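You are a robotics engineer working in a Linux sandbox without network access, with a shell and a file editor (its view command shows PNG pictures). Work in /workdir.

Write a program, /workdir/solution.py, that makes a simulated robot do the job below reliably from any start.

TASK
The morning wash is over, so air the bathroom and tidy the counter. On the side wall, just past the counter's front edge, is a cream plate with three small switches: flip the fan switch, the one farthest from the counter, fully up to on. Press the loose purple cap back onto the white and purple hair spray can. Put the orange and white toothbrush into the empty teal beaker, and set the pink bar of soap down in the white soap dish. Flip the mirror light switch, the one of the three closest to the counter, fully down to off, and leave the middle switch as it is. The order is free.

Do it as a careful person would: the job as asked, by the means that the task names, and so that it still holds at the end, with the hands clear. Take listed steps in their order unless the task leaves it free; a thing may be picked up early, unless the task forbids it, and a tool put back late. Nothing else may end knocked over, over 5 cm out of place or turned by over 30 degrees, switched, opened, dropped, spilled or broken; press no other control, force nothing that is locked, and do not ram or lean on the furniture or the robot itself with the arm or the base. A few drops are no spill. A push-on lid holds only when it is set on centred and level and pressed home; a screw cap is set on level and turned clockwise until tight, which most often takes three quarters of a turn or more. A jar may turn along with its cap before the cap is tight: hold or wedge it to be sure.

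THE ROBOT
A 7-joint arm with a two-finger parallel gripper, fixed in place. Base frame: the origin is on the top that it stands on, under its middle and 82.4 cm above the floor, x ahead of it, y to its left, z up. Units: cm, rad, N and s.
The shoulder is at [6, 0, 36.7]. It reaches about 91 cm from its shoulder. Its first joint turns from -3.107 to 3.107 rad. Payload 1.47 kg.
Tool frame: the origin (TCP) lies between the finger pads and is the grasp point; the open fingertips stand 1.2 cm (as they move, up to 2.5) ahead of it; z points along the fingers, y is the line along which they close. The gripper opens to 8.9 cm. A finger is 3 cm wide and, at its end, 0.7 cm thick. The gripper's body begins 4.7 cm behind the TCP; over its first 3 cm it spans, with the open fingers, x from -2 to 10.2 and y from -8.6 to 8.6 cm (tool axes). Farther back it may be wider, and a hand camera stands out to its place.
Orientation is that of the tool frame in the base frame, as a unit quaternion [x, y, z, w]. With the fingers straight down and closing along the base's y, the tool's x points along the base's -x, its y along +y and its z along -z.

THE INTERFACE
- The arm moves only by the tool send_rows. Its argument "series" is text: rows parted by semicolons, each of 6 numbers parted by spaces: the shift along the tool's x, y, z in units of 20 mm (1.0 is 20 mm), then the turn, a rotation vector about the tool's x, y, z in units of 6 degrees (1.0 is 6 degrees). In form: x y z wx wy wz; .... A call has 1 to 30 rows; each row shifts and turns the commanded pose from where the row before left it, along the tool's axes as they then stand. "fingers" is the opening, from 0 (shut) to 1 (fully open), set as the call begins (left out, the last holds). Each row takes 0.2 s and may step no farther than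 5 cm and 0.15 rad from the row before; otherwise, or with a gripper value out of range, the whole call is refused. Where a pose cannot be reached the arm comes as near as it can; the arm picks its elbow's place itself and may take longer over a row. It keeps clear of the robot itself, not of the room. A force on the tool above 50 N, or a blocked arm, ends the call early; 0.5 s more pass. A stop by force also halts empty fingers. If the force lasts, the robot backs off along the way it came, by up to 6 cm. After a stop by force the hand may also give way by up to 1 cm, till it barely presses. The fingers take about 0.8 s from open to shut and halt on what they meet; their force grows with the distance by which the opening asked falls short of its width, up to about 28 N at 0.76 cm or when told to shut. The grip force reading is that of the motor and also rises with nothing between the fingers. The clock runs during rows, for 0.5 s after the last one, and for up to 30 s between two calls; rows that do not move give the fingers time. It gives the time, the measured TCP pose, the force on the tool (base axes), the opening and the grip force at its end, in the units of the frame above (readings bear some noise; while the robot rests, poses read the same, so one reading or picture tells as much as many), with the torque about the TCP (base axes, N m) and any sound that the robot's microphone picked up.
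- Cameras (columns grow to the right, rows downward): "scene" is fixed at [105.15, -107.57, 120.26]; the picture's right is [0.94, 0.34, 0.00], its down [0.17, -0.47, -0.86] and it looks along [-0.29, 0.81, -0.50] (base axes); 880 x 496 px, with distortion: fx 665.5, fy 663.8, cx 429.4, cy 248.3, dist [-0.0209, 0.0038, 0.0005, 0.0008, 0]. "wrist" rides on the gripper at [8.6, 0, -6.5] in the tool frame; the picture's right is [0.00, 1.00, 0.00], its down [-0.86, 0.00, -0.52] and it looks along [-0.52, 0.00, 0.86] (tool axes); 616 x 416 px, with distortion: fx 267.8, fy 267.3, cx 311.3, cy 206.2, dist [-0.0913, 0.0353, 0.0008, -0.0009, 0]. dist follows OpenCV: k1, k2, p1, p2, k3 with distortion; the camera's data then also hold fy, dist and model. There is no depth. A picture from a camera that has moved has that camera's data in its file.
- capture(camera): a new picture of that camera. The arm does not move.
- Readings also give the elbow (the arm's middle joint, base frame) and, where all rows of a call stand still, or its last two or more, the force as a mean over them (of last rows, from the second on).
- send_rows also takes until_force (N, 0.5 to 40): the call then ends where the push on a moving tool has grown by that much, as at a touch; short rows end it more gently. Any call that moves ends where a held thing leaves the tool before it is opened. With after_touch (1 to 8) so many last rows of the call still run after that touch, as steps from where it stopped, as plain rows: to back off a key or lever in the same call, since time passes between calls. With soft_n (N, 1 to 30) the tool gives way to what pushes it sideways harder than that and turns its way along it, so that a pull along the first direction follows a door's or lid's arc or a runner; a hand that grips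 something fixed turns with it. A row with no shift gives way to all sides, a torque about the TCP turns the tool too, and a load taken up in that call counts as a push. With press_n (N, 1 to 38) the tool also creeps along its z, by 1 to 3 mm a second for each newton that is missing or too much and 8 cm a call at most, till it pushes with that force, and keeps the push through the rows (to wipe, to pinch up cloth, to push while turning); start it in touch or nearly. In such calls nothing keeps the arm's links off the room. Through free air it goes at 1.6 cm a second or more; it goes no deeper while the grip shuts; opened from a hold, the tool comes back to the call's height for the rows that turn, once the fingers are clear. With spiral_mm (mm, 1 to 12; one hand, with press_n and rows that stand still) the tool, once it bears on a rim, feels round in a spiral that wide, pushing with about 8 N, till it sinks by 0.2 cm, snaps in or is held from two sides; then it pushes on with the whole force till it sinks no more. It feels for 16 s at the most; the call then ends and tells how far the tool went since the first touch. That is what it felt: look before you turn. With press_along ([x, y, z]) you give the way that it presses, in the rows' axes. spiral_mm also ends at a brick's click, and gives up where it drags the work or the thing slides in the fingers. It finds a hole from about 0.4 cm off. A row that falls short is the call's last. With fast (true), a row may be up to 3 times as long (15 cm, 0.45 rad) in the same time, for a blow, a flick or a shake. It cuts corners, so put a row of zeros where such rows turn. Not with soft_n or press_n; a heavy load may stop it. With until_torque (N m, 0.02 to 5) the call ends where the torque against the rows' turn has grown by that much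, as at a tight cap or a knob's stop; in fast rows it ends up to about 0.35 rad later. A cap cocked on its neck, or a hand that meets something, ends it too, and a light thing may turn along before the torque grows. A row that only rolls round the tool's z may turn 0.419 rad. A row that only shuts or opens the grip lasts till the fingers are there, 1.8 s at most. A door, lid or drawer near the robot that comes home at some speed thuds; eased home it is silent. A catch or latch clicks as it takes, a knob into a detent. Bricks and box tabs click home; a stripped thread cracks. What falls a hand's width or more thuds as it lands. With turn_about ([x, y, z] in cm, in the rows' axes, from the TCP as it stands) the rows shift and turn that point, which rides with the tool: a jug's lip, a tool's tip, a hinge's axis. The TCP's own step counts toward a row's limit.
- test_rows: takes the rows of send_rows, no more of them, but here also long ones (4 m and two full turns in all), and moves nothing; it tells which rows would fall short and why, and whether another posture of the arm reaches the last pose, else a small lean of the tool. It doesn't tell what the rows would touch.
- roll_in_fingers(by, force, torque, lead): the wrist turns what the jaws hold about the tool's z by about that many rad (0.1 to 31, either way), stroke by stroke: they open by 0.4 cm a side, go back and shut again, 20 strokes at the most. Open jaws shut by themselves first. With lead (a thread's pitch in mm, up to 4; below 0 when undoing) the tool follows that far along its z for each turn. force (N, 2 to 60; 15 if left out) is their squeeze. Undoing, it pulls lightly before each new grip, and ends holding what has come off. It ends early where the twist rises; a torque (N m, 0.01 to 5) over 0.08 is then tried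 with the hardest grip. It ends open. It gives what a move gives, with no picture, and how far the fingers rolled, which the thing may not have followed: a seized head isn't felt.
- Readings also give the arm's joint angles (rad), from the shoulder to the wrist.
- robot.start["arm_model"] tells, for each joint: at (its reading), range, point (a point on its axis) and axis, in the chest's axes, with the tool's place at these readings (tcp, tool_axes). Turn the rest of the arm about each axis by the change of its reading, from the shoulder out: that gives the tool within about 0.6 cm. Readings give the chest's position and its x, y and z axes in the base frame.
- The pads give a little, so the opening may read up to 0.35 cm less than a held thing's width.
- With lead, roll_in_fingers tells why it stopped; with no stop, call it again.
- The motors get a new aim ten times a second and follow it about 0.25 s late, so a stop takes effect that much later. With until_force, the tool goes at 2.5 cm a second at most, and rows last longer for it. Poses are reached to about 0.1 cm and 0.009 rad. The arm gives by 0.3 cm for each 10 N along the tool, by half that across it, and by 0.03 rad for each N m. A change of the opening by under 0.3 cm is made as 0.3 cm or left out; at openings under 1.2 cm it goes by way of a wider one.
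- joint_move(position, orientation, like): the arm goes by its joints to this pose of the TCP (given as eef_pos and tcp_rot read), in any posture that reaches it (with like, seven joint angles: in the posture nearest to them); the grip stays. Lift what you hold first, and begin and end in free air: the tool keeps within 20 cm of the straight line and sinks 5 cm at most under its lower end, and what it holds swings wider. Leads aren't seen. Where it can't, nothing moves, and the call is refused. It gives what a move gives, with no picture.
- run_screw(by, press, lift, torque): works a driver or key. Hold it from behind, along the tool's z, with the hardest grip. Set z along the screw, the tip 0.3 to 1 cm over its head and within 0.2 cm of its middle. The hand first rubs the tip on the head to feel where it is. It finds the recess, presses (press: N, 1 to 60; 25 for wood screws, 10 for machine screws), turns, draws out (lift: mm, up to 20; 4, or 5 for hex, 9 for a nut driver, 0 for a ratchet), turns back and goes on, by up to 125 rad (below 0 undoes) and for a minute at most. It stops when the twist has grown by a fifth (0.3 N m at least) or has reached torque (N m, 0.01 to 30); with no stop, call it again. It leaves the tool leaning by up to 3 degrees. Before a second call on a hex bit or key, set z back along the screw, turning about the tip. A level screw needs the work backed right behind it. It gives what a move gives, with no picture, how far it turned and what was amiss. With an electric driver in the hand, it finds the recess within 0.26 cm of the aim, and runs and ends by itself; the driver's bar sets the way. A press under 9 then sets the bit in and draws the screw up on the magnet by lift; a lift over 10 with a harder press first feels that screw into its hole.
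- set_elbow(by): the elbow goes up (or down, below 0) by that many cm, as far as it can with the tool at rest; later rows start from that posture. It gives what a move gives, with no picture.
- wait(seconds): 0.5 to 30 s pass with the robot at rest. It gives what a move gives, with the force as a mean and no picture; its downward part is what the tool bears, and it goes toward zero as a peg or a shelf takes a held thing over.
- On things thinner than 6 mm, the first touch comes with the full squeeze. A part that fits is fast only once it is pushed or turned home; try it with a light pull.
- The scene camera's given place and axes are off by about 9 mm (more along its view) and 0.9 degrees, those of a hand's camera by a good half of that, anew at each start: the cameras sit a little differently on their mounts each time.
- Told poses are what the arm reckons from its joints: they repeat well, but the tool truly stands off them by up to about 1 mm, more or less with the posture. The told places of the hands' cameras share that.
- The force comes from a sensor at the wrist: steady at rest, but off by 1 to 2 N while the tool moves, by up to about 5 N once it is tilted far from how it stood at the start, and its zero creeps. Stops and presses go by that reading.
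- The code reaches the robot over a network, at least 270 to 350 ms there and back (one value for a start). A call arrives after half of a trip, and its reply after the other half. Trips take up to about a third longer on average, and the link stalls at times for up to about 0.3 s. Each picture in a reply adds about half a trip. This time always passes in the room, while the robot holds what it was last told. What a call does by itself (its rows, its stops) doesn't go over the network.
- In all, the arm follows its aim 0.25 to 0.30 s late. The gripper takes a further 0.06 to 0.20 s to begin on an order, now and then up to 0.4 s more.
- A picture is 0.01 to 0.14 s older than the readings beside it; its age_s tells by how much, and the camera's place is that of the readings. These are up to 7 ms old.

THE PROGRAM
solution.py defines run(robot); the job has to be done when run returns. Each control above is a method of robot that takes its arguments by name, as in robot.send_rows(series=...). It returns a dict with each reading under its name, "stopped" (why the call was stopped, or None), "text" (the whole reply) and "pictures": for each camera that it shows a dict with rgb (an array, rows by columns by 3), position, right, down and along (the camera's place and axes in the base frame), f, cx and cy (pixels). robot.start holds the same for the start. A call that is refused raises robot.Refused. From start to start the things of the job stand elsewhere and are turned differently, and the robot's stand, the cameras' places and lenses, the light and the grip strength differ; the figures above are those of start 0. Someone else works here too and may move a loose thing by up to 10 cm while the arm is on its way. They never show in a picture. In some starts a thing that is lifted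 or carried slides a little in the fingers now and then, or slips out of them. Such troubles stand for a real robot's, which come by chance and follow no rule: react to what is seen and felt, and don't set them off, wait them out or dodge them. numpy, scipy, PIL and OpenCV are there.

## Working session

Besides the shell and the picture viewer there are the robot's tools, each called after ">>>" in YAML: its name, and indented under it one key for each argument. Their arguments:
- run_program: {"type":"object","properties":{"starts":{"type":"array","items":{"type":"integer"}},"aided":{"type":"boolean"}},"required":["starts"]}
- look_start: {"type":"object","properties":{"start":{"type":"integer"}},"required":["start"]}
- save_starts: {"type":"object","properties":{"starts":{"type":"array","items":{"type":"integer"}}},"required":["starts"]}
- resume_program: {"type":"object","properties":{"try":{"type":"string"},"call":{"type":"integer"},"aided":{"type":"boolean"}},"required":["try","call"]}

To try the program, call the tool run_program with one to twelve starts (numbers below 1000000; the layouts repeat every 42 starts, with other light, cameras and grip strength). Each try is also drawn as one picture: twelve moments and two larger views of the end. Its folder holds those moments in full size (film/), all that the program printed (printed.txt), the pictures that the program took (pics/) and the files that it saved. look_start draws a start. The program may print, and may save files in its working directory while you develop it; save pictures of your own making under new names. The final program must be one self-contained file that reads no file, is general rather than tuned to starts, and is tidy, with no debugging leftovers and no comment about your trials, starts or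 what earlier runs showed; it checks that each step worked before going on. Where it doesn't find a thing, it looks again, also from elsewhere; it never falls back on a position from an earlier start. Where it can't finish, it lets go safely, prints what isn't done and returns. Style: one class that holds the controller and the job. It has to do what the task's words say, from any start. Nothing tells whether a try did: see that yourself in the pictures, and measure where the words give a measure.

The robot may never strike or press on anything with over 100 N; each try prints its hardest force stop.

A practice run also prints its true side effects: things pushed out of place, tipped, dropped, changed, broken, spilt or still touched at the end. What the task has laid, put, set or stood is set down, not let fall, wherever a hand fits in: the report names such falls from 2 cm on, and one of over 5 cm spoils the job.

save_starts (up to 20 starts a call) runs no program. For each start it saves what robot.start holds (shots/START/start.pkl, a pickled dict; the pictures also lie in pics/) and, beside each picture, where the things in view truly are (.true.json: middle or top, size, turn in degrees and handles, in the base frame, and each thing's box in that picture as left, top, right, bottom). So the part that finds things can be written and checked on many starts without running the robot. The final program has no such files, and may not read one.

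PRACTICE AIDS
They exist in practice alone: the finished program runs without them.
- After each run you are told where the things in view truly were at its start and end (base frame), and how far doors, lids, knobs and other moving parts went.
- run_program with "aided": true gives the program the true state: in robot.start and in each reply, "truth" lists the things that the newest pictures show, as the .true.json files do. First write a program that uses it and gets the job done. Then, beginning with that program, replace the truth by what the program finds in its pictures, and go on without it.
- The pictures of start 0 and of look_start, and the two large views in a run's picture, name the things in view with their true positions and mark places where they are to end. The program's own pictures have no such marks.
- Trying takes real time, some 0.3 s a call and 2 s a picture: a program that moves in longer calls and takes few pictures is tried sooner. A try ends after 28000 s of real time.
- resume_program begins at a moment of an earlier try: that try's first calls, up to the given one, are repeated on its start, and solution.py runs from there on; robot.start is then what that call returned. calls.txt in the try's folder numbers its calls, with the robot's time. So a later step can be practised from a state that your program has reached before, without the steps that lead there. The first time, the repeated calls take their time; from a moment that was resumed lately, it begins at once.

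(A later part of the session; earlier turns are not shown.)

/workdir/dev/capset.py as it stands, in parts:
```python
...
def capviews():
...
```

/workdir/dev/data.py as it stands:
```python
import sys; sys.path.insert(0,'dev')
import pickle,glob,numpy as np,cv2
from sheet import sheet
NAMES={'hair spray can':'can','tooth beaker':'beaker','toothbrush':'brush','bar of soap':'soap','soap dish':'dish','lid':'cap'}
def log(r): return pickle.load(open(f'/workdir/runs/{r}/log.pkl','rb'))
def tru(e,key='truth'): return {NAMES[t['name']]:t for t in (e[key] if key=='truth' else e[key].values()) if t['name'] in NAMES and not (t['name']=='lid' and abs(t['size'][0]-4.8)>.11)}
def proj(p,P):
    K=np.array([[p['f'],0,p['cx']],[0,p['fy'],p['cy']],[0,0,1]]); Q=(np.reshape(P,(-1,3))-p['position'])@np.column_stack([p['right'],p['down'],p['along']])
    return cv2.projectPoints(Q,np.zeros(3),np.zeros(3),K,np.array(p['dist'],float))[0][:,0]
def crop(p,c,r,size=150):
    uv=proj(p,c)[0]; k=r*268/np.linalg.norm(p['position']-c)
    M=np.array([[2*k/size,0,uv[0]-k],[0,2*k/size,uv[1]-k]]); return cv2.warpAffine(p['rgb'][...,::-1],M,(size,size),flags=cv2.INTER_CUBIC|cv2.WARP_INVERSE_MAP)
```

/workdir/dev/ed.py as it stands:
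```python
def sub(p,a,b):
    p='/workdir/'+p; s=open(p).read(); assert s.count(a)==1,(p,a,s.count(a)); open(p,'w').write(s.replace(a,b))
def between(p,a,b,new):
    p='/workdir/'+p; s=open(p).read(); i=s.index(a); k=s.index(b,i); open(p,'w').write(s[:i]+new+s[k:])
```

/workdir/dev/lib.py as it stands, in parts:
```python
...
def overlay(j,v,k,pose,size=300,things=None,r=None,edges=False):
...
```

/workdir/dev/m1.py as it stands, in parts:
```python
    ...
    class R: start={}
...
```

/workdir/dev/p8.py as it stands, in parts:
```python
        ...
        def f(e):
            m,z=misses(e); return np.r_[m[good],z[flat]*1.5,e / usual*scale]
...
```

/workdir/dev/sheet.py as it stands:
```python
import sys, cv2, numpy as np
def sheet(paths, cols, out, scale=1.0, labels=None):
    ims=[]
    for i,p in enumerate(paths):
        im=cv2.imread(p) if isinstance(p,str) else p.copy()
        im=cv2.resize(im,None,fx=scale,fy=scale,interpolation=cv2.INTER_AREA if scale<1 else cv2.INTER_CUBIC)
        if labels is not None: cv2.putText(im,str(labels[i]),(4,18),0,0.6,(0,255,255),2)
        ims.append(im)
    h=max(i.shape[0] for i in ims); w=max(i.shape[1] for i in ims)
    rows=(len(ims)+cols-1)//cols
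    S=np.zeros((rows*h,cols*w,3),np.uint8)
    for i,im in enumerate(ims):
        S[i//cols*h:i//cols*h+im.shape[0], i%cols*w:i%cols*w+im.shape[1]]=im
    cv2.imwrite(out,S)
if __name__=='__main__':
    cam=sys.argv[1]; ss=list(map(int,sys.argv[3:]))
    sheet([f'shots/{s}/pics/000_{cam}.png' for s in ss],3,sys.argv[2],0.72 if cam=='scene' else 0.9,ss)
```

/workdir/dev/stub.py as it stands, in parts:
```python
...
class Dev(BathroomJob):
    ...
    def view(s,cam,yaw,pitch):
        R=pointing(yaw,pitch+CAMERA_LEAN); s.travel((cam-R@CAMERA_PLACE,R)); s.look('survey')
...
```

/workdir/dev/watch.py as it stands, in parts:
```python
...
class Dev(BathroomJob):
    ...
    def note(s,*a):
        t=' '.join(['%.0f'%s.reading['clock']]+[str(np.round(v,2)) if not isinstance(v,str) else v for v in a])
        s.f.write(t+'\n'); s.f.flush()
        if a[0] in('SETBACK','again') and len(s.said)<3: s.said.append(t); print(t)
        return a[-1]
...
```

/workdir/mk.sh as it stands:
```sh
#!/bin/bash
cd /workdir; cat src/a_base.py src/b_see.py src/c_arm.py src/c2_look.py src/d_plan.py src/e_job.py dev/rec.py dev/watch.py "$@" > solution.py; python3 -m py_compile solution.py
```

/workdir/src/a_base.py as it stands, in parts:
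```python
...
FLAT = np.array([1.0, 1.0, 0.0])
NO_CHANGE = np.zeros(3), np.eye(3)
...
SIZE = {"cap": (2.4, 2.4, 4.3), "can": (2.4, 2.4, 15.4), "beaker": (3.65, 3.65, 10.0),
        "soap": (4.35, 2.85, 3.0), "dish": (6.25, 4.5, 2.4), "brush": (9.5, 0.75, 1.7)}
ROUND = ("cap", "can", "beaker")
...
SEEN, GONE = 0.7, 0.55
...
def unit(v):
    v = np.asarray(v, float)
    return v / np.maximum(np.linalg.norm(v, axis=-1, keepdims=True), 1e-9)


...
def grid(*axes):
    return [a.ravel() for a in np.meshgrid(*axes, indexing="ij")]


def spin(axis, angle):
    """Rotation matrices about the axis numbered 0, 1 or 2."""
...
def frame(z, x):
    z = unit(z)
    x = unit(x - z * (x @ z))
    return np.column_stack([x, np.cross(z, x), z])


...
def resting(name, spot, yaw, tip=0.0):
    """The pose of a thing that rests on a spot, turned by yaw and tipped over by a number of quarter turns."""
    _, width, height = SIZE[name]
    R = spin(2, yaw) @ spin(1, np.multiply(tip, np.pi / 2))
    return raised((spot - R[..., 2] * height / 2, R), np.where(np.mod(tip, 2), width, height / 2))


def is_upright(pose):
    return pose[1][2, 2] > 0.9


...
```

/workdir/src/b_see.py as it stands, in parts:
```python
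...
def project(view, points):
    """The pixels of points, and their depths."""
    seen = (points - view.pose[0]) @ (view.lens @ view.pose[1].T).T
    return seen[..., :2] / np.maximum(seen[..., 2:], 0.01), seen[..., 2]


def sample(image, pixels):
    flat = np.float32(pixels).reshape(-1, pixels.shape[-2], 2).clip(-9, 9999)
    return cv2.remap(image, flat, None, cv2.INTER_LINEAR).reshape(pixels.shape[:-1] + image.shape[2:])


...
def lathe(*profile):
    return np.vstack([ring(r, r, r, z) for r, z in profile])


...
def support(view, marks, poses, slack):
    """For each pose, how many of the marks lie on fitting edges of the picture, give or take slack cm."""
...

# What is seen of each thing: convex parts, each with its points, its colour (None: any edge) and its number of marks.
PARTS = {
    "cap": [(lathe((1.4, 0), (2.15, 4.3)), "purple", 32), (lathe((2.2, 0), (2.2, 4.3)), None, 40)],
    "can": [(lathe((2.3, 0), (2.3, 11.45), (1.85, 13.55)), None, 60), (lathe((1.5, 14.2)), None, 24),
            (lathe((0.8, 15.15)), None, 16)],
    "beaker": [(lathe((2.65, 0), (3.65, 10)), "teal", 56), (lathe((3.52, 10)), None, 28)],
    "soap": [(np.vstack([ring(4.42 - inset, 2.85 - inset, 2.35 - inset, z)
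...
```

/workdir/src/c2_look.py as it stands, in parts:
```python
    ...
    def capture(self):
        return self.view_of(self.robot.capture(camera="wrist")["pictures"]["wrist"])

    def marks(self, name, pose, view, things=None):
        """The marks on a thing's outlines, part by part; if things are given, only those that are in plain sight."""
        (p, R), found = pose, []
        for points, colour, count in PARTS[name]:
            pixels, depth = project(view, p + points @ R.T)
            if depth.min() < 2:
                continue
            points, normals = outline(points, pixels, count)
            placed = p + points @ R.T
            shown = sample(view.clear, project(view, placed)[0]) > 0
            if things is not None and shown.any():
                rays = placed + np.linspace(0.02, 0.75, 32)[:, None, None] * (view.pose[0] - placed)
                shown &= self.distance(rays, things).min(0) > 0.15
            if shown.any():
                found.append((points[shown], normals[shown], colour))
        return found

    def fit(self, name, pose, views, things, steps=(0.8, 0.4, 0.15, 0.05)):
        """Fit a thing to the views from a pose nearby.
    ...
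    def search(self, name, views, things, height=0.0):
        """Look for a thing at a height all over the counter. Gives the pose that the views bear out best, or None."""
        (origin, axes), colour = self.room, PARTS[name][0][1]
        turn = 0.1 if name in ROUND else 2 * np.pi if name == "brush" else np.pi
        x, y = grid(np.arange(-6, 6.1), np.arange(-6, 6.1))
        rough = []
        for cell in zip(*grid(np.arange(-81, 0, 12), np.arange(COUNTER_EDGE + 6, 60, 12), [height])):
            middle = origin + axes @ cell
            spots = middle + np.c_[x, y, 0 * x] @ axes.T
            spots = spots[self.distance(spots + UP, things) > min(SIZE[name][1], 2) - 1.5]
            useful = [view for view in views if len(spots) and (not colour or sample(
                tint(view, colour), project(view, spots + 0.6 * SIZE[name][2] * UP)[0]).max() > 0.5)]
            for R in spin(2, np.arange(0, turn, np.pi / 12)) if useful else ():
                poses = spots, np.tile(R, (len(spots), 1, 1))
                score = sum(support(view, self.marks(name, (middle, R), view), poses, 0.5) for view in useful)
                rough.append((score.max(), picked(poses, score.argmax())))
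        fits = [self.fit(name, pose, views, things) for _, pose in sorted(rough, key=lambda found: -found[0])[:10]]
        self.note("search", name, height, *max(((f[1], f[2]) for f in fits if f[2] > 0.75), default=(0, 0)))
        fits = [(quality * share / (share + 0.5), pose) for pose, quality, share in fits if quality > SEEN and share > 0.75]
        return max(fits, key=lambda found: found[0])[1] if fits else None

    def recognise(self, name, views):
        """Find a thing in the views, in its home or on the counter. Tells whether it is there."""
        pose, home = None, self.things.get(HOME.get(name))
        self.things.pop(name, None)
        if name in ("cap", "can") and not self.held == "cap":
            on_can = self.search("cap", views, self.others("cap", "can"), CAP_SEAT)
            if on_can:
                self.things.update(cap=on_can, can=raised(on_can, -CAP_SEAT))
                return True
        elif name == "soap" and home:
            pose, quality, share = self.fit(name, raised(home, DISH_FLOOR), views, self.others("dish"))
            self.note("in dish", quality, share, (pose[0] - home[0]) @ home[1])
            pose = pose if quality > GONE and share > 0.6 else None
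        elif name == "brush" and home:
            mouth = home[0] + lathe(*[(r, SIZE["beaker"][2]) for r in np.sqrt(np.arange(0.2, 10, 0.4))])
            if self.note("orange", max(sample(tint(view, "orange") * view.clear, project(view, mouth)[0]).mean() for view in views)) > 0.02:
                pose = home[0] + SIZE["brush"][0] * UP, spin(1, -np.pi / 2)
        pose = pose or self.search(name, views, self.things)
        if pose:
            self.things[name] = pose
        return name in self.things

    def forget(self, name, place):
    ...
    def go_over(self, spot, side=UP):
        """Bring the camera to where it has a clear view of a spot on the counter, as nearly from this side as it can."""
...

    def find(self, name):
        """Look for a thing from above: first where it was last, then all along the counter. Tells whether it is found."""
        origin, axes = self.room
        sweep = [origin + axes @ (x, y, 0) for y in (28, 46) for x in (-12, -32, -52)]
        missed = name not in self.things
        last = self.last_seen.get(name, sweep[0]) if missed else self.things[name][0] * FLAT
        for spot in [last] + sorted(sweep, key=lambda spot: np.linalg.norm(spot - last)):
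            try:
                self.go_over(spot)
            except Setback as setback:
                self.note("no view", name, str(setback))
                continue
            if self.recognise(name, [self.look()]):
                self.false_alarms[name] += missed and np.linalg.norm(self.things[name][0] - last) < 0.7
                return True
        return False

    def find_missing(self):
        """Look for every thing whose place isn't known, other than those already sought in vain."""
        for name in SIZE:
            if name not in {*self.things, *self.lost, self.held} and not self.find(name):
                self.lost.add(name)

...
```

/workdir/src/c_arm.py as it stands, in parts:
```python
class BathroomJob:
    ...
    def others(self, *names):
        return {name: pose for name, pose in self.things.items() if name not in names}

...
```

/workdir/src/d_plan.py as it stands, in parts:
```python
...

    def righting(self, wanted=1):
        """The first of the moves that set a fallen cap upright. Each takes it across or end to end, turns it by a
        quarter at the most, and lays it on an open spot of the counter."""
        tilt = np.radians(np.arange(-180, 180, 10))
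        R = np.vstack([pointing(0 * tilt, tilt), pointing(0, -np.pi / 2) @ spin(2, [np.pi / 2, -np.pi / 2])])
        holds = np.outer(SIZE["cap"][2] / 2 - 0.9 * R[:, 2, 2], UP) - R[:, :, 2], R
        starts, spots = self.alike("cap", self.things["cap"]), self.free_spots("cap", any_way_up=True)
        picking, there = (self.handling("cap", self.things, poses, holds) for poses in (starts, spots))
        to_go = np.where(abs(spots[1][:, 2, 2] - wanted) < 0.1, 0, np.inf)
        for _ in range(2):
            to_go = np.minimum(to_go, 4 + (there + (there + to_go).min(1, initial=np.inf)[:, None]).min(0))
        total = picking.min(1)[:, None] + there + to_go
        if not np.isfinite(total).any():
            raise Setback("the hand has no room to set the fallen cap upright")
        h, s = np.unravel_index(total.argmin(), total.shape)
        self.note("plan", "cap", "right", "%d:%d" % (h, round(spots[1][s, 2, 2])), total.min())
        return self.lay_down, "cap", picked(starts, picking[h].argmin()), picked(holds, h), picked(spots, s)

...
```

```bash
cd /workdir; cat src/e_job.py; cat dev/rec.py dev/watch.py
```

```text
    # ---- Taking and setting down ----

    def check_plan(self, planned):
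        """Look, and make sure that no thing stands clearly elsewhere than was planned for."""
        self.look()
        for name, (p, R) in planned.items():
            now = self.nearest_alike(name, self.things[name], R) if name in self.things else None
            if now is None or np.linalg.norm(now[0] - p) > 1.0 or np.linalg.norm(turn_between(R, now[1])) > 0.2:
                raise Setback(f"the {name} is no longer where it was")

    def come_down(self, name, start, hold):
        """Bring the tool to just over its hold on a thing, looking on the way down. Gives the thing's pose."""
        planned = dict(self.things)
        self.travel(raised(compose(start, hold), CRUISE))
        for height in (9.0, 4.0, 1.0):
            self.check_plan(planned)
            start = self.nearest_alike(name, self.things[name], start[1])
            p, R = raised(compose(start, hold), height)
            self.move((p * FLAT + self.tool[0][2] * UP, R), (p, R))
        return start

    def touch_down(self, pose, touch=3.0):
        """Go down to a pose, and a little beyond, till something bears the tool. Gives how far over it that was."""
        if self.tool[0][2] < pose[0][2] + 1.4 or not self.glide(raised(pose, 1.2), pace=0.4, touch=touch + 1):
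            self.glide(raised(pose, -1.2), pace=0.12, touch=touch)
        return self.tool[0][2] - pose[0][2]

    def take(self, name, start, hold):
        self.set_gap(APPROACH_GAP[name])
        start = self.come_down(name, start, hold)
        if name != "brush":
            self.move(compose(start, hold))
        elif abs(self.note("touch", self.touch_down(compose(start, hold)))) > 0.6:
            raise Setback("the fingers did not get down to the counter beside the brush")
        self.set_gap(0)
        self.note("gap", self.gap)
        if not HELD_GAP[name][0] < self.gap < HELD_GAP[name][1]:
            self.set_gap(APPROACH_GAP[name])
            raise Setback(f"the fingers missed the {name}")
        self.held = name
        del self.things[name]
        self.grip = np.where([1, 0, 1], compose(invert(self.tool), start)[0], invert(hold)[0]), hold[1].T

    def tool_for(self, goal):
        """The tool's pose that puts the held thing at the goal."""
        return compose(goal, invert(self.grip))

    def let_go(self):
        """Open the fingers a little, leave the thing where it is and rise."""
        name, self.held = self.held, None
        self.things[name] = compose(self.tool, self.grip)
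        self.set_gap(RELEASE_GAP[name])
        if name == "brush" and self.things[name][1][2, 0] > 0.7:
            p, R = self.tool
            self.glide((p - 4.5 * R[:, 2] + 2 * UP, R), pace=0.5, touch=6)
        self.rise()

    def leave_in_dish(self, load):
        """Let the soap go in the dish, whose sloping walls leave the fingers little room to open.

        load is the upward force on the tool as it carried the soap. Unless that grows, the soap or the dish clings
        to the fingers: then they go back down, shut, and open a little higher.
        """
        down, self.held = self.tool, None
        self.things["soap"] = compose(down, self.grip)
        self.set_gap(RELEASE_GAP["soap"])
        for height in (0.7, 1.2):
            self.glide(raised(self.tool, 1.6), pace=0.3)
            if self.note("relief", self.rest(1.5)[2] - load) > 0.15:
                break
            self.touch_down(down)
            self.set_gap(0)
            self.glide(raised(down, height), pace=0.2)
            self.set_gap(RELEASE_GAP["soap"] + 0.15)
        self.rise()

    def set_down(self, goal):
        """Carry the held thing to a pose on the bare counter and leave it there."""
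        planned = dict(self.things)
        self.travel(raised(self.tool_for(goal), CRUISE))
        for height in (9.0, 3.0):
            self.check_plan(planned)
            self.move(raised(self.tool_for(goal), height))
        if self.note("down", self.touch_down(self.tool_for(goal))) > 2.5:
            raise Setback(f"the {self.held} met something over the counter")
        self.let_go()

    def free_hand(self):
        """Lay whatever the hand holds on a free spot of the counter."""
        if self.held:
            spots = self.free_spots(self.held, any_way_up=self.held == "cap")
            cost = self.handling(self.held, self.things, spots, stacked([invert(self.grip)]))[0]
            cost -= 30 * spots[1][:, 2, 2]
            if not np.isfinite(cost).any():
                raise Setback(f"there is no spot to lay the {self.held} down")
            self.set_down(picked(spots, cost.argmin()))

    # ---- The moves that a plan is made of ----

    def lay_down(self, name, start, hold, goal):
        self.take(name, start, hold)
        self.set_down(goal)

    def slide(self, name, start, hold, goal):
        self.take(name, start, hold)
        self.nudged.add(name)
        self.move(raised(self.tool, 0.5), raised(self.tool_for(goal), 0.5), pace=0.3, touch=10)
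        self.touch_down(self.tool_for(goal))
        self.let_go()

    def push(self, name, start, hold, goal):
        self.set_gap(0)
        pose, shift = compose(self.come_down(name, start, hold), hold), goal[0] - start[0]
        if name == "dish":
            self.touch_down(pose)
            self.nudged.add(name)
            self.bear_down((self.tool[0] + shift, self.tool[1]))
        else:
            self.move(pose)
            p, R = self.tool
            slack = self.clearance(*stacked([self.tool]), finger_balls(0), {name: self.things[name]}, floor=False)[0]
            self.glide((p + shift + slack * unit(shift), R), pace=0.4, touch=6)
            self.glide((self.tool[0] - unit(shift), R), pace=0.4, touch=6)
        self.things[name] = goal
        self.rise()

    def put_home(self, name, start, hold, _):
        self.take(name, start, hold)
        for tries_left in (2, 1, 0):
            try:
                load = self.bring_home(name)
                break
            except Setback as setback:
                self.note("again", str(setback))
                if not self.held or not tries_left or not self.find(HOME[name]):
                    raise
                self.find_missing()
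        if name == "cap":
            self.press_cap(load)
        if name == "soap":
            self.leave_in_dish(load)
        else:
            self.let_go()

    def bring_home(self, name):
        """Carry the held thing over its home and lower it till the home bears it.

        Gives the upward force on the tool as it was just before.
        """
        planned, home = dict(self.things), HOME[name]
        if home not in planned:
            raise Setback(f"the {home} is not to be seen")
        cost = self.handling(name, planned, self.homes(name, planned), stacked([invert(self.grip)]), True)[0]
        if not np.isfinite(cost.min()):
            raise Setback(f"the {name} can't be brought to the {home} as it is held")

        def over_home(height):
            return raised(self.tool_for(picked(self.homes(name, self.things), cost.argmin())), height)

        self.travel(over_home(CRUISE - CAP_SEAT * (name == "cap")))
        for height in {"cap": (4.5, 4.5), "soap": (9.0, 4.0, 4.0), "brush": (11.5, 11.5)}[name]:
            self.check_plan(planned)
            self.move(over_home(self.tool[0][2] - over_home(0)[0][2]), over_home(height))
        load = self.rest(1.5)[2]
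        off = self.seat_cap(over_home(0)) if name == "cap" else self.touch_down(over_home(0), 2.5)
        if not -0.6 < self.note("off", off) < 0.95:
            raise Setback(f"the {name} did not come to rest in its place")
        if name == "brush":
            self.check_beaker()
        return load

    def seat_cap(self, pose):
        """Lower the cap over the can's top. Gives how far over the pose it comes to rest.

        Where its rim lands on the can instead and doesn't slide on under a light push, the torque tells on which
        side it bears, and the cap is moved that way.
        """
        for _ in range(7):
            force, torque = self.rest(1.0), np.array(self.reading["wrist_torque"])
            off = self.touch_down(pose, 2.5)
            if not 0.95 < off < 4:
                break
            push = self.bear_down(*[self.tool] * 8) - force
            if self.tool[0][2] < pose[0][2] + off - 0.3:
                pose = self.tool[0] * FLAT + pose[0][2] * UP, pose[1]
                self.glide(raised(self.tool, 0.3), pace=0.3)
                continue
            rim = self.tool[1] @ self.grip[0]
            twist = 100 * (np.array(self.reading["wrist_torque"]) - torque) - np.cross(rim, push)
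            self.note("rim", off, np.cross(UP, twist))
            pose = pose[0] + unit(np.cross(UP, twist)) * (0.3 if off < 2.6 else 0.7), pose[1]
            self.glide(raised(self.tool, 1.0), pace=0.3)
            self.move(raised(pose, off + 1.0), pace=0.2)
        return off

    def press_cap(self, load):
        """Press the cap home; once it is fast, the can comes along when the cap is lifted a little."""
        for push in (16, 23, 30):
            self.glide(raised(self.tool, -3), pace=0.15, touch=push)
            self.glide(raised(self.tool, 1.2), pace=0.2)
            self.cap_locked = self.note("weight", load - self.rest(1.5)[2]) > 0.55
            self.touch_down(raised(self.tool, -0.6), 2.5)
            if self.cap_locked:
                return
        raise Setback("the cap did not lock on the can")

    # ---- The switches ----

    def lever_push(self, lever, way):
        """The tool's pose that has the shut fingers' edge on a level with the lever's pivot; None if out of reach."""
        origin, axes = self.room
        spot = origin + axes @ [-1.5, SWITCH_PITCH * lever, self.switch_height]
        yaw, pitch = grid(np.linspace(0, 1, 6), np.linspace(0, 0.32, 5))
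        R = pointing(heading(axes) + yaw * wrap(bearing(spot) - heading(axes)), np.pi / 2 - pitch)
        p = spot - R @ [1.5 * way, 0, fingertip(0)]
        corners = np.array([(x, y, fingertip(0)) for x in (-1.5, 1.5) for y in (-0.7, 0.7)])
        room = -((p[:, None] + corners @ R.transpose(0, 2, 1) - origin) @ axes[:, 0]).max(1)
        cost = postures(p + 2 * UP, R, 121)[1] + postures(p - 2 * UP, R, 121)[1] - 4 * room
        return picked((p, R), cost.argmin()) if np.isfinite(cost.min()) else None

    def push_lever(self, pose, way):
        back = -unit(pose[1][:, 2] * FLAT)
        p, R = raised(pose, -1.9 * way)
        self.set_gap(0)
        self.travel((p + 8 * back, R))
        self.move((p + 2.5 * back, R))
        self.glide((p, R), pace=0.3, touch=8)
        self.glide(raised(pose, 0.3 * way), pace=0.12, touch=8)
        p = self.tool[0] - 0.3 * way * UP
        self.glide((p + 4 * back, R), pace=0.6)
        self.glide((p + 14 * back, R))

    def graze_lever(self, lever, way, aside):
        """Flip a lever that only the outer corner of a fingertip reaches, with the arm at full stretch."""
        origin, axes = self.room
        self.set_gap(5.2)
        corner = np.array([-1.5, self.gap / 2 + 0.6, fingertip(self.gap)])
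        off_axis = corner * FLAT
        line = unit((HAND[2] + corner[2]) * UP + unit(off_axis) * (np.linalg.norm(off_axis) - HAND[0]))
        toward = unit((origin + axes @ [-2.05, SWITCH_PITCH * lever + aside, 0] - SHOULDER) * FLAT)

        def stretched(height, distance):
            rise = self.switch_height + way * height - SHOULDER[2]
            ray = toward * np.sqrt(distance ** 2 - rise ** 2) + rise * UP
            R = frame(ray, UP - axes[:, 1]) @ frame(line, np.array([1.0, 0, 0])).T
            return SHOULDER + ray - R @ corner, R

        self.travel(stretched(-2.0, 86))
        self.glide(*[stretched(-2.0, d) for d in (90, 92, 93, 93.6)], pace=0.6)
        for _ in range(5):
            self.glide(stretched(-2.0, FULL_STRETCH + 0.1), pace=0.07)
            if np.linalg.norm(compose(self.tool, (corner, np.eye(3)))[0] - SHOULDER) > FULL_STRETCH - 0.02:
                break
        self.note("stretch", np.linalg.norm(compose(self.tool, (corner, np.eye(3)))[0] - SHOULDER))
        self.glide(*[stretched(h, FULL_STRETCH + 0.1) for h in np.linspace(-1.9, 0.8, 25)], touch=15)
        self.glide(*[stretched(0.8, d) for d in (93, 90, 84, 76)])

    # ---- The job ----

    def flip(self, lever, way):
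        """Flip the lever numbered 1 (nearest the counter) or -1 (farthest from it) up (1) or down (-1)."""
        asides = [0.1, 1.1, 0.6, 0.35, 0.85, 0.6]
        while self.lever_state(lever) != way:
            if not asides:
                raise Setback("the lever did not go over")
            pose, aside = self.lever_push(lever, way), asides.pop()
            if pose is None:
                self.graze_lever(lever, way, aside)
            else:
                self.push_lever(pose, way)

    def is_home(self, name):
        (p, R), home = self.things[name], self.things[HOME[name]]
        along, across, up = abs((p - home[0]) @ home[1])
        if name == "soap":
            return up > 0.5 and along < 1.6 and across < 1.2 and abs(R[:, 0] @ home[1][:, 1]) < 0.35
        return up > 5 and (name != "cap" or self.cap_locked)

    def put_away(self, name):
        """Bring a thing to its home, making room first where that is needed, and see that it is there."""
        for _ in range(5):
            self.find_missing()
            for needed in (name, HOME[name]):
                if needed not in self.things:
                    self.lost.discard(needed)
                    raise Setback(f"the {needed} is not to be seen")
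            if self.is_home(name):
                self.stowed.add(name)
                return
            move, moved, *how = self.plan(name)
            move(moved, *how)
            self.find(moved)
        raise Setback(f"the {name} is not in its place")

    def attempt(self, step, *arguments, tries=6):
        """Do a step, starting it anew after a setback. Gives the last setback if it can't be done."""
        for _ in range(tries):
            try:
                self.free_hand()
                return step(*arguments)
            except Setback as setback:
                trouble = self.note("SETBACK", str(setback))
                with contextlib.suppress(Setback):
                    self.rise()
        return trouble

    def drop_off(self):
        """As a last resort, leave what the hand holds on whatever lies under it."""
        with contextlib.suppress(Setback):
            if self.held:
                self.glide((self.tool[0] * FLAT, self.tool[1]), pace=0.3, touch=3)
                self.let_go()

    def run(self):
        steps = {"the mirror light is not switched off": (self.flip, 1, -1),
                 "the fan is not switched on": (self.flip, -1, 1),
                 "the soap is not in its dish": (self.put_away, "soap"),
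                 "the cap is not on the can": (self.put_away, "cap"),
                 "the toothbrush is not in the beaker": (self.put_away, "brush")}
        lost = self.attempt(self.survey, tries=2)
        troubles = {undone: lost or self.attempt(*step) for undone, step in steps.items()}
        # Once more: the other steps may have made room for one that failed, or a thing may have been disturbed since.
        for undone, step in steps.items():
            if not lost and step[0] == self.put_away:
                troubles[undone] = self.attempt(*step, tries=3)
        if self.attempt(self.rise, tries=2):
            self.drop_off()
        report = [f"Not done: {undone}: {trouble}." for undone, trouble in troubles.items() if trouble]
        print("\n".join(report) or "The job is done.")


def run(robot):
    BathroomJob(robot).run()

class Recorder:
    def __init__(s,robot): s.r=robot; s.start=robot.start; s.Refused=robot.Refused; s.f=open('trace.txt','w'); s.n=0; s.t=0
    def __getattr__(s,name):
        def call(**k):
            import sys
            who='<'.join(f.f_code.co_name for f in [sys._getframe(i) for i in (1,2,3)])
            o={a:b for a,b in k.items() if a in('fingers','until_force','press_n','soft_n')}
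            if 'like' in k: o=np.array(k['like'])
            try: r=getattr(s.r,name)(**k)
            except s.Refused as e: s.f.write('- %.0f REFUSED %s %s %s %s\n'%(s.t,name,o,np.array(k.get('position',0)),e)); s.f.flush(); raise
            s.n+=1; s.t=r.get('clock',s.t)
            if 'eef_pos' in r: s.f.write('%d %.0f %s %s %s p%s q%s F%s g%.2f %s\n'%(s.n,r['clock'],who,name[:4],o if len(o) else '',np.array(r['eef_pos']),np.array(r['joint angles']),np.array(r['ft_force']),r['opening'],(r['stopped'] or '')[:70]+str(r.get('sound') or '')))
            else: s.f.write('%d %s %s %s\n'%(s.n,who,name,r['text'][:200].replace('\n',' ') if name=='test_rows' else ''))
            s.f.flush(); return r
        return call

import pickle
np.set_printoptions(precision=2,suppress=True,linewidth=170)
NAMES={'hair spray can':'can','tooth beaker':'beaker','toothbrush':'brush','bar of soap':'soap','soap dish':'dish','lid':'cap'}
class Dev(BathroomJob):
    log=[]; said=[]; T={}; f=open('notes.txt','w')
    def note(s,*a):
        t=' '.join(['%.0f'%s.reading['clock']]+[str(np.round(v,2)) if not isinstance(v,str) else v for v in a])
        s.f.write(t+'\n'); s.f.flush()
        if a[0] in('SETBACK','again') and len(s.said)<3: s.said.append(t); print(t)
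        return a[-1]
    def take_truth(s,tr):
        for t in tr:
            k=NAMES.get(t['name'])
            if k=='cap' and abs(t['size'][0]-4.8)>.11: continue
            old=s.T.get(t['name']); s.T[t['name']]=t
            if k and k==s.held:
                e=compose(s.tool,s.grip); c=e[0]+e[1][:,2]*SIZE[k][2]/2; d=s.tool[1].T@(np.array(t['centre'])-c); dt=t['tilt']-np.degrees(np.arccos(np.clip(e[1][2,2],-1,1)))
                s.note('T held',k,d,dt)
            elif k and old and np.linalg.norm(np.subtract(t['centre'],old['centre']))>.6: s.note('T MOVED',k,np.subtract(t['centre'],old['centre']),'tilt',t['tilt'],'tcp',s.tool[0]-old['centre'])
    def errors(s):
        e={k:np.linalg.norm((s.things[k][0]-s.T[n]['centre'])[:2]) for n,k in NAMES.items() if k in s.things and n in s.T}
        s.note('T err',' '.join('%s %.2f'%i for i in e.items()))
    def capture(s):
        import sys
        r=s.robot.capture(camera='wrist'); s.take_truth(r.get('truth',()))
        who={'survey':'start','check_beaker':'check_beaker','views_from':'lever' if sys._getframe(2).f_code.co_name=='lever_state' else 'survey'}.get(sys._getframe(1).f_code.co_name,sys._getframe(3).f_code.co_name)
        s.log.append(dict(name=who,pic=r['pictures']['wrist'],tool=s.tool,gap=s.gap,held=s.held,grip=s.grip,truth=r.get('truth',()),q=s.reading['joint angles'],t=s.reading['clock'],all=dict(s.T),things=dict(s.things),room=s.room,mount=s.mount_error))
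        s.note('pic',len(s.log)-1,who)
        return s.view_of(r['pictures']['wrist'])
    def survey(s):
        s.take_truth(s.robot.start.get('truth',())); BathroomJob.survey(s); s.errors(); s.room_error()
    def room_error(s):
        f=s.T.get('fan switch')
        if f: Y=unit(f['axis']); o=(np.array(f['pivot'])+4.6*Y)*FLAT; s.note('T room',(s.room[0]-o)@s.room[1]+(s.switch_height-32.6)*UP,np.degrees(s.room[1][:,0]@Y))
    def lever_state(s,l): r=BathroomJob.lever_state(s,l); s.room_error(); return r
    def look(s): v=BathroomJob.look(s); s.errors(); return v
def run(robot):
    j=Dev(Recorder(robot))
    try: j.run()
    finally: pickle.dump(j.log,open('log.pkl','wb'))
```

```bash
cd /workdir; cat dev/capset.py; cat /tmp/c.py; cat dev/lib.py; cat dev/tp.py
```

```text
from lib import *
def capviews():
    out=[]
    for r in sorted(glob.glob('runs/041_*')):
        L=pickle.load(open(r+'/log.pkl','rb'))
        for e in L:
            if e['name'].startswith('cap'):
                class R: start={}
                j=BathroomJob(R); j.note=lambda *a:a[-1]; j.mount_error=e['mount']; j.room=e['room']; j.things=dict(e['things'])
                v=job_at(j,e); p,Rm=e['things']['cap']; c=p+Rm[:,2]*2.15; t=e['all']['lid']
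                out.append((r[-4:],int(e['name'][3:]),j,v,(p+np.array(t['centre'])-c,Rm)))
    return out
import sys; sys.path.insert(0,'dev')
from capset import *
V=capviews()
def feat(v,pose,end):
    p,R=pose; c=p+R[:,2]*2.15; n=R[:,2]*end; to=unit(v.pose[0]-c); side=frame(n,to)
    face=c+n*2.15+lathe((.5,0),(1.1,0),(1.6,0))@side.T
    flank=c+np.array([(2.2*np.cos(a),2.2*np.sin(a),z) for a in np.linspace(-.9,.9,7) for z in (-1,0,1)])@side.T
    b=lambda P:np.log(np.median(sample(np.float32(v.rgb[...,2]),project(v,P)[0]))+12)
    return to@n,b(face)-b(flank)
D={}
for r,k,j,v,pose in V:
    for end in (1,-1):
        c,f=feat(v,pose,end)
        if c>.3: D.setdefault(('lying' if k==0 else 'standing','closed' if end==1 else 'open','steep' if c>.93 else 'slant'),[]).append((round(f,2),round(c,2)))
for k in sorted(D): print(k,[(float(a),float(b)) for a,b in sorted(D[k])])
for k0 in (0,-1,1):
    o=[];cross=[]
    for r,k,j,v,pose in V:
        if k!=k0: continue
        c=pose[0]+pose[1][:,2]*2.15
        st=pose if k==0 else resting('cap',c*FLAT,0.)
        P,q,s=j.fit('cap',st,[v],j.others('cap')); d=(P[0]+P[1][:,2]*2.15-c)
        o.append((np.hypot(*d[:2]),abs(np.degrees(np.arcsin(P[1][:,2]@st[1][:,1]))),q,s))
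        alt=[resting('cap',c*FLAT,0.)] if k==0 else [resting('cap',c*FLAT,y,1) for y in np.arange(12)*np.pi/6]
        cross.append(max(j.fit('cap',a,[v],j.others('cap'))[1] for a in alt))
    o=np.array(o); print(k0,'err',np.sort(o[:,0])[[len(o)//2,-3,-2,-1]],'yaw',np.sort(o[:,1])[[len(o)//2,-2,-1]],'q',np.sort(o[:,2])[[0,1,2,len(o)//2]],'cross',np.sort(cross)[[len(o)//2,-2,-1]],'margin',np.sort(o[:,2]-cross)[:5])
import sys,time,pickle,glob; sys.path.insert(0,'dev')
import os
for _f in ('a_base','b_see'): exec(open(f'/workdir/src/{_f}.py').read())
if os.path.exists('/workdir/src/c2_look.py'): exec(''.join(open(f'/workdir/src/{f}.py').read() for f in ('c_arm','c2_look','d_plan','e_job')))
from sheet import sheet
from data import log,tru,NAMES
np.set_printoptions(precision=2,suppress=True,linewidth=170)
def true_room(T):
    f=[t for t in T if t['name']=='fan switch'][0]; Y=unit(f['axis']); X=np.cross(Y,UP); return (np.array(f['pivot'])+4.6*Y)*FLAT,np.column_stack([X,Y,UP])
RUNS=[f'023_start{s}' for s in (0,)]+[f'024_start{s}' for s in (10,11,14,17,22,32,40,36,6,21,12)]
def job_at(j,e):
    j.reading={'eef_pos':e['tool'][0],'tcp_rot':Rotation.from_matrix(e['tool'][1]).as_quat(),'opening':e['gap'],'joint angles':e['q'],'clock':e['t']}; j.held=e['held']; j.grip=e['grip']
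    return j.view_of(e['pic'])
def tpose(k,t):
    return np.array(t['centre'])*FLAT+t['foot_top_z'][0]*UP*(t['foot_top_z'][0]>.5),spin(2,0 if k in ROUND else np.radians(t['yaw']))
def load(r,cache={}):
    class R: start={}
    j=BathroomJob(R); j.note=lambda *a:a[-1]; L=log(r); fn=f'runs/{r}/cal.pkl'
    if os.path.exists(fn): j.mount_error=pickle.load(open(fn,'rb'))
    else: j.mount_error=mount_error([job_at(j,e) for e in L if e['name']=='survey']); pickle.dump(j.mount_error,open(fn,'wb'))
    j.room=true_room(L[0]['all'].values()); j.switch_height=32.6
    return j,L
def err(k,p,t):
    q=BathroomJob.nearest_alike(k,p,t[1]); return np.r_[(q[0]-t[0])[:2],np.degrees(wrap(heading(q[1])-heading(t[1])))]
def overlay(j,v,k,pose,size=300,things=None,r=None,edges=False):
    c=pose[0]+pose[1][:,2]*(SIZE[k][2]/2 if k in SIZE else 0); uv,d=project(v,c); h=(r or max(SIZE.get(k,(9,))[0]*1.3,SIZE.get(k,(0,0,0))[2]*.7))*268/max(d,5); z=size/2/h
    rgb=v.rgb[...,::-1].copy(); rgb[v.clear==0]//=2
    if edges: rgb[np.linalg.norm(edge_field(v,None,0),axis=-1)>.3]=(255,128,0)
    im=cv2.warpAffine(rgb,np.array([[z,0,size/2-z*uv[0]],[0,z,size/2-z*uv[1]]]),(size,size),flags=cv2.INTER_CUBIC)
    for P,n,col in j.marks(k,pose,v,things):
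        for p in (project(v,pose[0]+P@pose[1].T)[0]-uv)*z+size/2: cv2.circle(im,np.int32(p*16).tolist(),16,(0,255,0) if col else (0,0,255),-1,cv2.LINE_AA,4)
    return im
import sys,time; sys.path.insert(0,'dev')
exec(''.join(open(f'/workdir/src/{f}.py').read() for f in ('a_base','c_arm','d_plan','e_job')))
from tab3 import truth
np.set_printoptions(precision=2,suppress=True,linewidth=170)
NAMES={'hair spray can':'can','tooth beaker':'beaker','toothbrush':'brush','bar of soap':'soap','soap dish':'dish'}
def job(st):
    class R: start={}
    j=BathroomJob(R); T=truth(st); f=T['fan switch']; Y=unit(f['axis']); X=np.cross(Y,UP); o=(np.array(f['pivot'])+4.6*Y)*FLAT
    j.room=(o,np.column_stack([X,Y,UP])); j.switch_height=32.6
    for n,k in NAMES.items(): j.things[k]=(np.array(T[n]['centre'])*FLAT,spin(2,np.radians(T[n]['yaw'])))
    j.things['cap']=(o-14.6*X+40*Y,np.eye(3)); j.notes=[]; j.note=lambda *a:j.notes.append(a); return j
def sim(j):
    line=''
    for n in ('soap','cap','brush'):
        line+=' | '+n; t=time.time()
        for _ in range(4):
            try: do,m,s,h,g=j.plan(n)
            except Setback: line+=' NONE'; break
            line+=' %s%.1f'%('' if g is None else do.__name__+':'+m+':',j.notes[-1][-1])
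            if g is None:
                j.things[n]=picked(j.homes(n,j.things),0); break
            if do.__name__=='push': line+=str(np.round((g[0]-s[0])@j.room[1][:,:2]))
            j.things[m]=g
            if m!=n: j.nudged.add(m)
        if time.time()-t>4: line+=' (%.0fs)'%(time.time()-t)
    return line
if __name__=='__main__':
  for st in map(int,sys.argv[1:]) if sys.argv[1:] else range(42): print('%2d'%st+sim(job(st)),flush=True)
```

```bash
cd /workdir; cat > /tmp/c2.py <<'EOF'
import sys; sys.path.insert(0,'dev')
from capset import *
V=capviews()
L=[x for x in V if x[1]==0]
print(len(L))
ims=[overlay(j,v,'cap',pose,200,r=4.5) for r,k,j,v,pose in L[:18]]+[overlay(j,v,'cap',pose,200,r=4.5) for r,k,j,v,pose in [x for x in V if x[1]==-1][:6]]
while len(ims)%6: ims.append(ims[0]*0)
cv2.imwrite('view/a.png',np.vstack([np.hstack(ims[i:i+6]) for i in range(0,len(ims),6)]))
EOF
python3 /tmp/c2.py
```

```text
48
```

View /workdir/view/a.png

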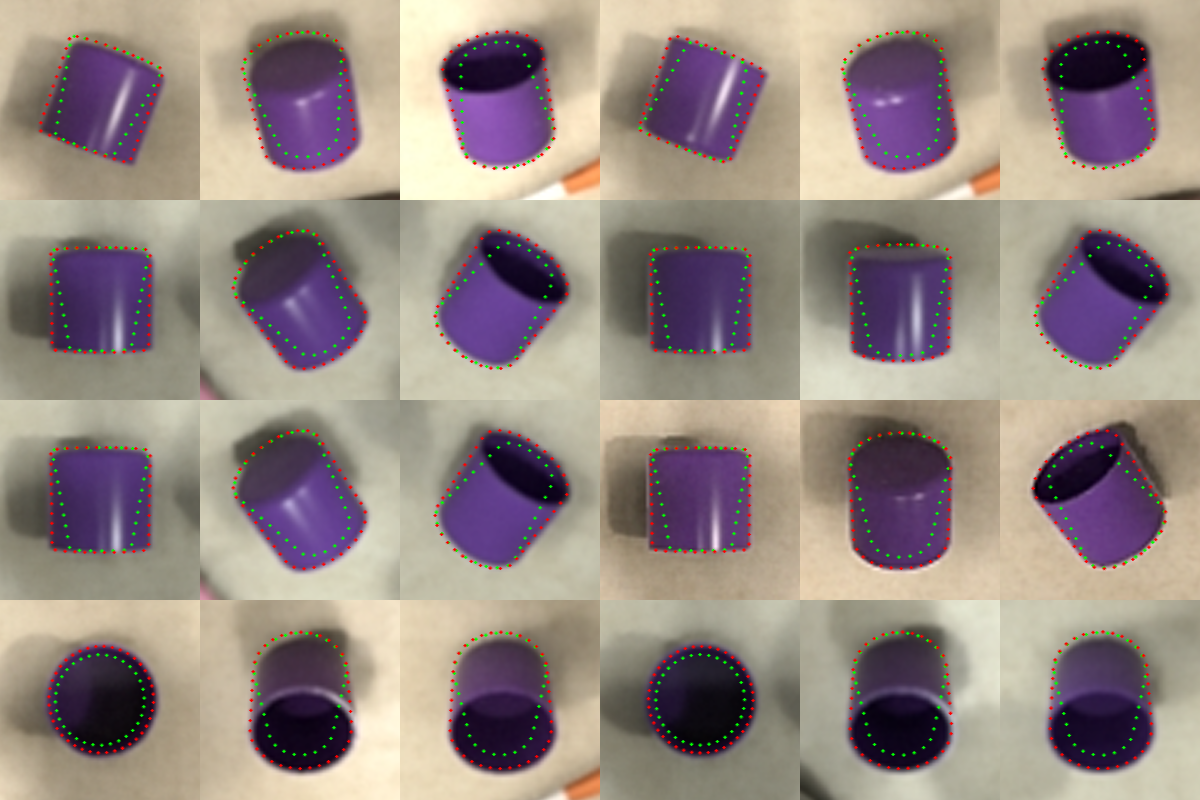

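```bash
cd /workdir; cat > /tmp/c3.py <<'EOF'
import sys; sys.path.insert(0,'dev')
from capset import *
import lib
V=capviews()
base=PARTS['cap']
def q(j,st,vs,parts):
    PARTS['cap']=parts
    r=j.fit('cap',st,vs,j.others('cap')); PARTS['cap']=base; return r
for r0 in (2.0,2.1,2.2):
  for r1 in (2.2,2.3):
    sym=[(lathe((r0,0.15),(r0,4.15)),'purple',32),(lathe((r1,0),(r1,4.3)),None,40)]
    print('r',r0,r1)
    for k0 in (0,-1,1):
        o=[];cross=[]
        for r,k,j,v,pose in V:
            if k!=k0: continue
            c=pose[0]+pose[1][:,2]*2.15
            st=pose if k==0 else resting('cap',c*FLAT,0.)
            P,qq,s=q(j,st,[v],sym if k<1 else base); d=(P[0]+P[1][:,2]*2.15-c)
            o.append((np.hypot(*d[:2]),abs(np.degrees(np.arcsin(P[1][:,2]@st[1][:,1]))),qq,s))
            alt=[resting('cap',c*FLAT,0.)] if k==0 else [resting('cap',c*FLAT,y,1) for y in np.arange(4)*np.pi/4]
            cross.append(max(q(j,a,[v],base if k==0 else sym)[1] for a in alt))
        o=np.array(o); print(' ',k0,'err',np.sort(o[:,0])[[len(o)//2,-2,-1]],'yaw',np.sort(o[:,1])[[len(o)//2,-2,-1]],'q',np.sort(o[:,2])[[0,1,len(o)//2]],'cross',np.sort(cross)[[len(o)//2,-2,-1]],'margin',np.sort(o[:,2]-cross)[:3])
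EOF
time python3 /tmp/c3.py
```

```text
r 2.0 2.2
  0 err [0.16 0.4  0.45] yaw [0.   2.39 2.39] q [0.77 0.78 0.91] cross [0.64 0.76 0.9 ] margin [0.07 0.14 0.14]
  -1 err [0.18 0.34 0.41] yaw [0. 0. 0.] q [0.66 0.68 0.71] cross [0.58 0.66 0.68] margin [0.06 0.07 0.11]
  1 err [0.11 0.18 0.22] yaw [0. 0. 0.] q [0.83 0.84 0.95] cross [0.68 0.72 0.74] margin [0.15 0.17 0.19]
r 2.0 2.3
  0 err [0.17 0.51 0.57] yaw [1.19 4.77 5.97] q [0.61 0.62 0.75] cross [0.64 0.76 0.9 ] margin [-0.07 -0.03 -0.02]
  -1 err [0.32 0.47 0.57] yaw [0. 0. 0.] q [0.52 0.54 0.61] cross [0.54 0.6  0.61] margin [-0.    0.01  0.03]
  1 err [0.11 0.18 0.22] yaw [0. 0. 0.] q [0.83 0.84 0.95] cross [0.61 0.66 0.69] margin [0.2  0.22 0.26]
r 2.1 2.2
  0 err [0.16 0.4  0.45] yaw [0.   2.39 3.58] q [0.77 0.8  0.96] cross [0.64 0.76 0.9 ] margin [0.12 0.13 0.14]
  -1 err [0.16 0.34 0.36] yaw [0. 0. 0.] q [0.63 0.68 0.8 ] cross [0.59 0.67 0.7 ] margin [0.04 0.06 0.08]
  1 err [0.11 0.18 0.22] yaw [0. 0. 0.] q [0.83 0.84 0.95] cross [0.68 0.75 0.77] margin [0.15 0.15 0.17]
r 2.1 2.3
  0 err [0.19 0.51 0.52] yaw [1.19 5.97 8.36] q [0.61 0.65 0.8 ] cross [0.64 0.76 0.9 ] margin [-0.03 -0.03 -0.02]
  -1 err [0.25 0.43 0.52] yaw [0. 0. 0.] q [0.53 0.56 0.64] cross [0.55 0.61 0.63] margin [-0.02  0.    0.01]
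  1 err [0.11 0.18 0.22] yaw [0. 0. 0.] q [0.83 0.84 0.95] cross [0.6  0.69 0.73] margin [0.18 0.22 0.23]
r 2.2 2.2
  0 err [0.15 0.38 0.4 ] yaw [0.   1.19 3.58] q [0.71 0.75 0.95] cross [0.64 0.76 0.9 ] margin [0.06 0.08 0.09]
  -1 err [0.11 0.29 0.3 ] yaw [0. 0. 0.] q [0.58 0.62 0.79] cross [0.59 0.69 0.7 ] margin [-0.03  0.02  0.07]
  1 err [0.11 0.18 0.22] yaw [0. 0. 0.] q [0.83 0.84 0.95] cross [0.67 0.74 0.78] margin [0.13 0.16 0.18]
r 2.2 2.3
  0 err [0.16 0.45 0.49] yaw [1.19 5.97 7.16] q [0.58 0.6  0.8 ] cross [0.64 0.76 0.9 ] margin [-0.08 -0.07 -0.06]
  -1 err [0.22 0.5  0.52] yaw [0. 0. 0.] q [0.48 0.51 0.64] cross [0.57 0.64 0.65] margin [-0.09 -0.07 -0.06]
  1 err [0.11 0.18 0.22] yaw [0. 0. 0.] q [0.83 0.84 0.95] cross [0.58 0.7  0.74] margin [0.17 0.21 0.21]
real	0m34.970s
user	0m31.934s
sys	0m2.797s
```

```bash
cd /workdir; cat > /tmp/e.py <<'EOF'
import sys; sys.path.insert(0,'dev')
from ed import *
sub('src/b_see.py','''    "can": [(lathe((2.3, 0)''','''    "fallen cap": [(lathe((2.1, 0.15), (2.1, 4.15)), "purple", 32), (lathe((2.2, 0), (2.2, 4.3)), None, 40)],
    "can": [(lathe((2.3, 0)''')
sub('src/b_see.py','''# What is seen of each thing''','''def end_shade(view, middle, axis):
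    """How bright the end of the cap that faces along axis looks against its flank, on a log scale."""
    angle, z = grid(np.linspace(-0.9, 0.9, 7), (-1, 0, 1))
    end, flank = (sample(view.rgb, project(view, middle + points @ frame(axis, view.pose[0] - middle).T)[0])[:, 2] + 12.0
                  for points in (lathe((0.5, 2.15), (1.1, 2.15), (1.6, 2.15)),
                                 np.c_[2.2 * np.cos(angle), 2.2 * np.sin(angle), z]))
    return np.log(np.median(end) / np.median(flank))


# What is seen of each thing''')
sub('src/a_base.py','''def is_upright(pose):''','''def stances(name, spot, may_lie):
    """The poses in which a thing is sought on a spot; the cap may also lie on its side."""
    if name == "cap" and may_lie:
        return list(zip(*resting(name, spot, np.arange(5) * np.pi / 4, np.array([1, 1, 1, 1, 0]))))
    turn = 0.1 if name in ROUND else 2 * np.pi if name == "brush" else np.pi
    return [(spot, R) for R in spin(2, np.arange(0, turn, np.pi / 12))]


def middle_of(name, pose):
    return pose[0] + pose[1][:, 2] * SIZE[name][2] / 2


def is_upright(pose):''')
sub('src/c2_look.py','''        for points, colour, count in PARTS[name]:
            pixels''','''        for points, colour, count in PARTS["fallen cap" if name == "cap" and not is_upright(pose) else name]:
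            pixels''')
sub('src/c2_look.py','''        turn = 0.1 if name in ROUND else 2 * np.pi if name == "brush" else np.pi
''','')
sub('src/c2_look.py','''            for R in spin(2, np.arange(0, turn, np.pi / 12)) if useful else ():
                poses = spots, np.tile(R, (len(spots), 1, 1))
                score = sum(support(view, self.marks(name, (middle, R), view), poses, 0.5) for view in useful)
''','''            for p, R in stances(name, middle, not height) if useful else ():
                poses = spots + p - middle, np.tile(R, (len(spots), 1, 1))
                score = sum(support(view, self.marks(name, (p, R), view), poses, 0.5) for view in useful)
''')
sub('src/c2_look.py','''        pose = pose or self.search(name, views, self.things)
        if pose:
''','''        pose = pose or self.search(name, views, self.things)
        if pose and name == "cap" and (name in self.last_seen or not is_upright(pose)):
            pose = self.examine_cap(middle_of(name, pose) * FLAT)
        if pose:
''')
sub('src/c2_look.py','''    def find(self, name):''','''    def examine_cap(self, spot):
        """Look from all sides at a cap that may have fallen. Gives its pose, told by its dark open end, or None."""
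        views = []
        for side in spin(2, np.arange(6) * np.pi / 3)[:, :, 0]:
            with contextlib.suppress(Setback):
                self.go_over(spot, side)
                views.append(self.capture())
        fits = [self.fit("cap", pose, views, self.things) for pose in stances("cap", spot, True) if views]
        (p, R), quality, share = max(fits, key=lambda found: found[1], default=(NO_CHANGE, 0, 0))
        self.note("examine", [f[1] for f in fits], share)
        if quality < GONE or share < 0.75:
            return None
        middle, divide = middle_of("cap", (p, R)), -0.1 if is_upright((p, R)) else -0.7
        closed = sum(self.note("shade", end, end * (end_shade(view, middle, end * R[:, 2]) - divide)) for view in views for end in (1, -1)
                     if 0.3 < end * R[:, 2] @ unit(view.pose[0] - middle) < 0.93
                     and self.fit("cap", (p, R), [view], self.things, (0,))[2] > 0.75)
        return (p, R) if closed >= 0 else (2 * middle - p, R @ spin(1, np.pi))

    def find(self, name):''')
sub('src/d_plan.py','def righting(self, wanted=1):','def righting(self):')
sub('src/d_plan.py','abs(spots[1][:, 2, 2] - wanted) < 0.1','spots[1][:, 2, 2] > 0.9')
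sub('src/e_job.py','''        for _ in range(5):
            self.find_missing()''','''        for _ in range(8):
            self.find_missing()''')
EOF
python3 /tmp/e.py && ./mk.sh; cat dev/state.py; ls runs | tail -20; grep -n "slip\|SETBACK\|again" runs/040_start41/notes.txt | head -20; cat /tmp/x.py
```

```text
# usage: state.py RUN pic_index [held grip_pic]  -> prints a 'restore(j)' function
import sys,pickle,numpy as np
L=pickle.load(open(f'/workdir/runs/{sys.argv[1]}/log.pkl','rb')); e=L[int(sys.argv[2])]
def lit(p): return '(np.array(%r),np.array(%r))'%(np.round(p[0],4).tolist(),np.round(p[1],6).tolist())
print('\ndef restore(j):')
print('    j.things={%s}'%','.join('%r:%s'%(k,lit(p)) for k,p in e['things'].items()))
print('    j.room=%s; j.mount_error=%s'%(lit(e['room']),lit(e['mount'])))
if len(sys.argv)>3: print('    j.held=%r; j.things.pop(j.held,None); j.grip=%s'%(sys.argv[3],lit(L[int(sys.argv[4])]['grip'])))
038_start28
039_start28
040_start1008
040_start1014
040_start1018
040_start1019
040_start24
040_start28
040_start36
040_start37
040_start38
040_start39
040_start40
040_start41
041_start1009
041_start1010
041_start1012
041_start1014
041_start1017
041_start1049
136:332 again the cap slipped out of the fingers
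137:332 SETBACK the cap slipped out of the fingers
187:369 SETBACK the cap is not to be seen
236:400 SETBACK the cap is not to be seen
285:434 SETBACK the cap is not to be seen
334:467 SETBACK the cap is not to be seen
383:499 SETBACK the cap is not to be seen
453:577 again the brush slipped out of the fingers
454:577 SETBACK the brush slipped out of the fingers
469:584 SETBACK the hand has no room to bring the brush to the beaker
471:584 SETBACK the hand has no room to bring the brush to the beaker
473:584 SETBACK the hand has no room to bring the brush to the beaker
475:584 SETBACK the hand has no room to bring the brush to the beaker
477:584 SETBACK the hand has no room to bring the brush to the beaker
478:584 SETBACK the cap is not to be seen
527:617 SETBACK the cap is not to be seen
573:647 SETBACK the cap is not to be seen
620:678 SETBACK the hand has no room to bring the brush to the beaker
622:678 SETBACK the hand has no room to bring the brush to the beaker
624:678 SETBACK the hand has no room to bring the brush to the beaker

def run(robot):
    j=Dev(Recorder(robot))
    try:
        j.survey()
        j.false_alarms=dict.fromkeys(SIZE,9)
        j.check_plan=lambda planned:j.look()
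        look=j.look
        def blind():
            keep=j.things.get('cap'); v=look()
            if keep is not None and not is_upright(keep): j.things['cap']=keep
            return v
        j.look=blind
        todo=[0,-1,0,1]
        for _ in range(7):
            if not todo: break
            wanted=todo[0]
            move,name,*how=j.righting(wanted); move(name,*how)
            if round(j.things['cap'][1][2,2])==wanted: todo.pop(0)
            p,R=j.things['cap']; c=p+R[:,2]*2.15
            sides=[UP,R[:,2],-R[:,2]] if abs(R[2,2])<.5 else [UP,unit([1,1,1]),unit([-1,0,1])]
            for s in sides: j.go_over(c,s); j.capture(); j.log[-1]['name']='cap%d'%round(R[2,2])
            t=j.T['lid']; d=np.array(t['centre'])-c; print(wanted,round(R[2,2]),d,t['tilt'])
            j.things['cap']=p+d*FLAT,R
    finally: pickle.dump(j.log,open('log.pkl','wb'))
```

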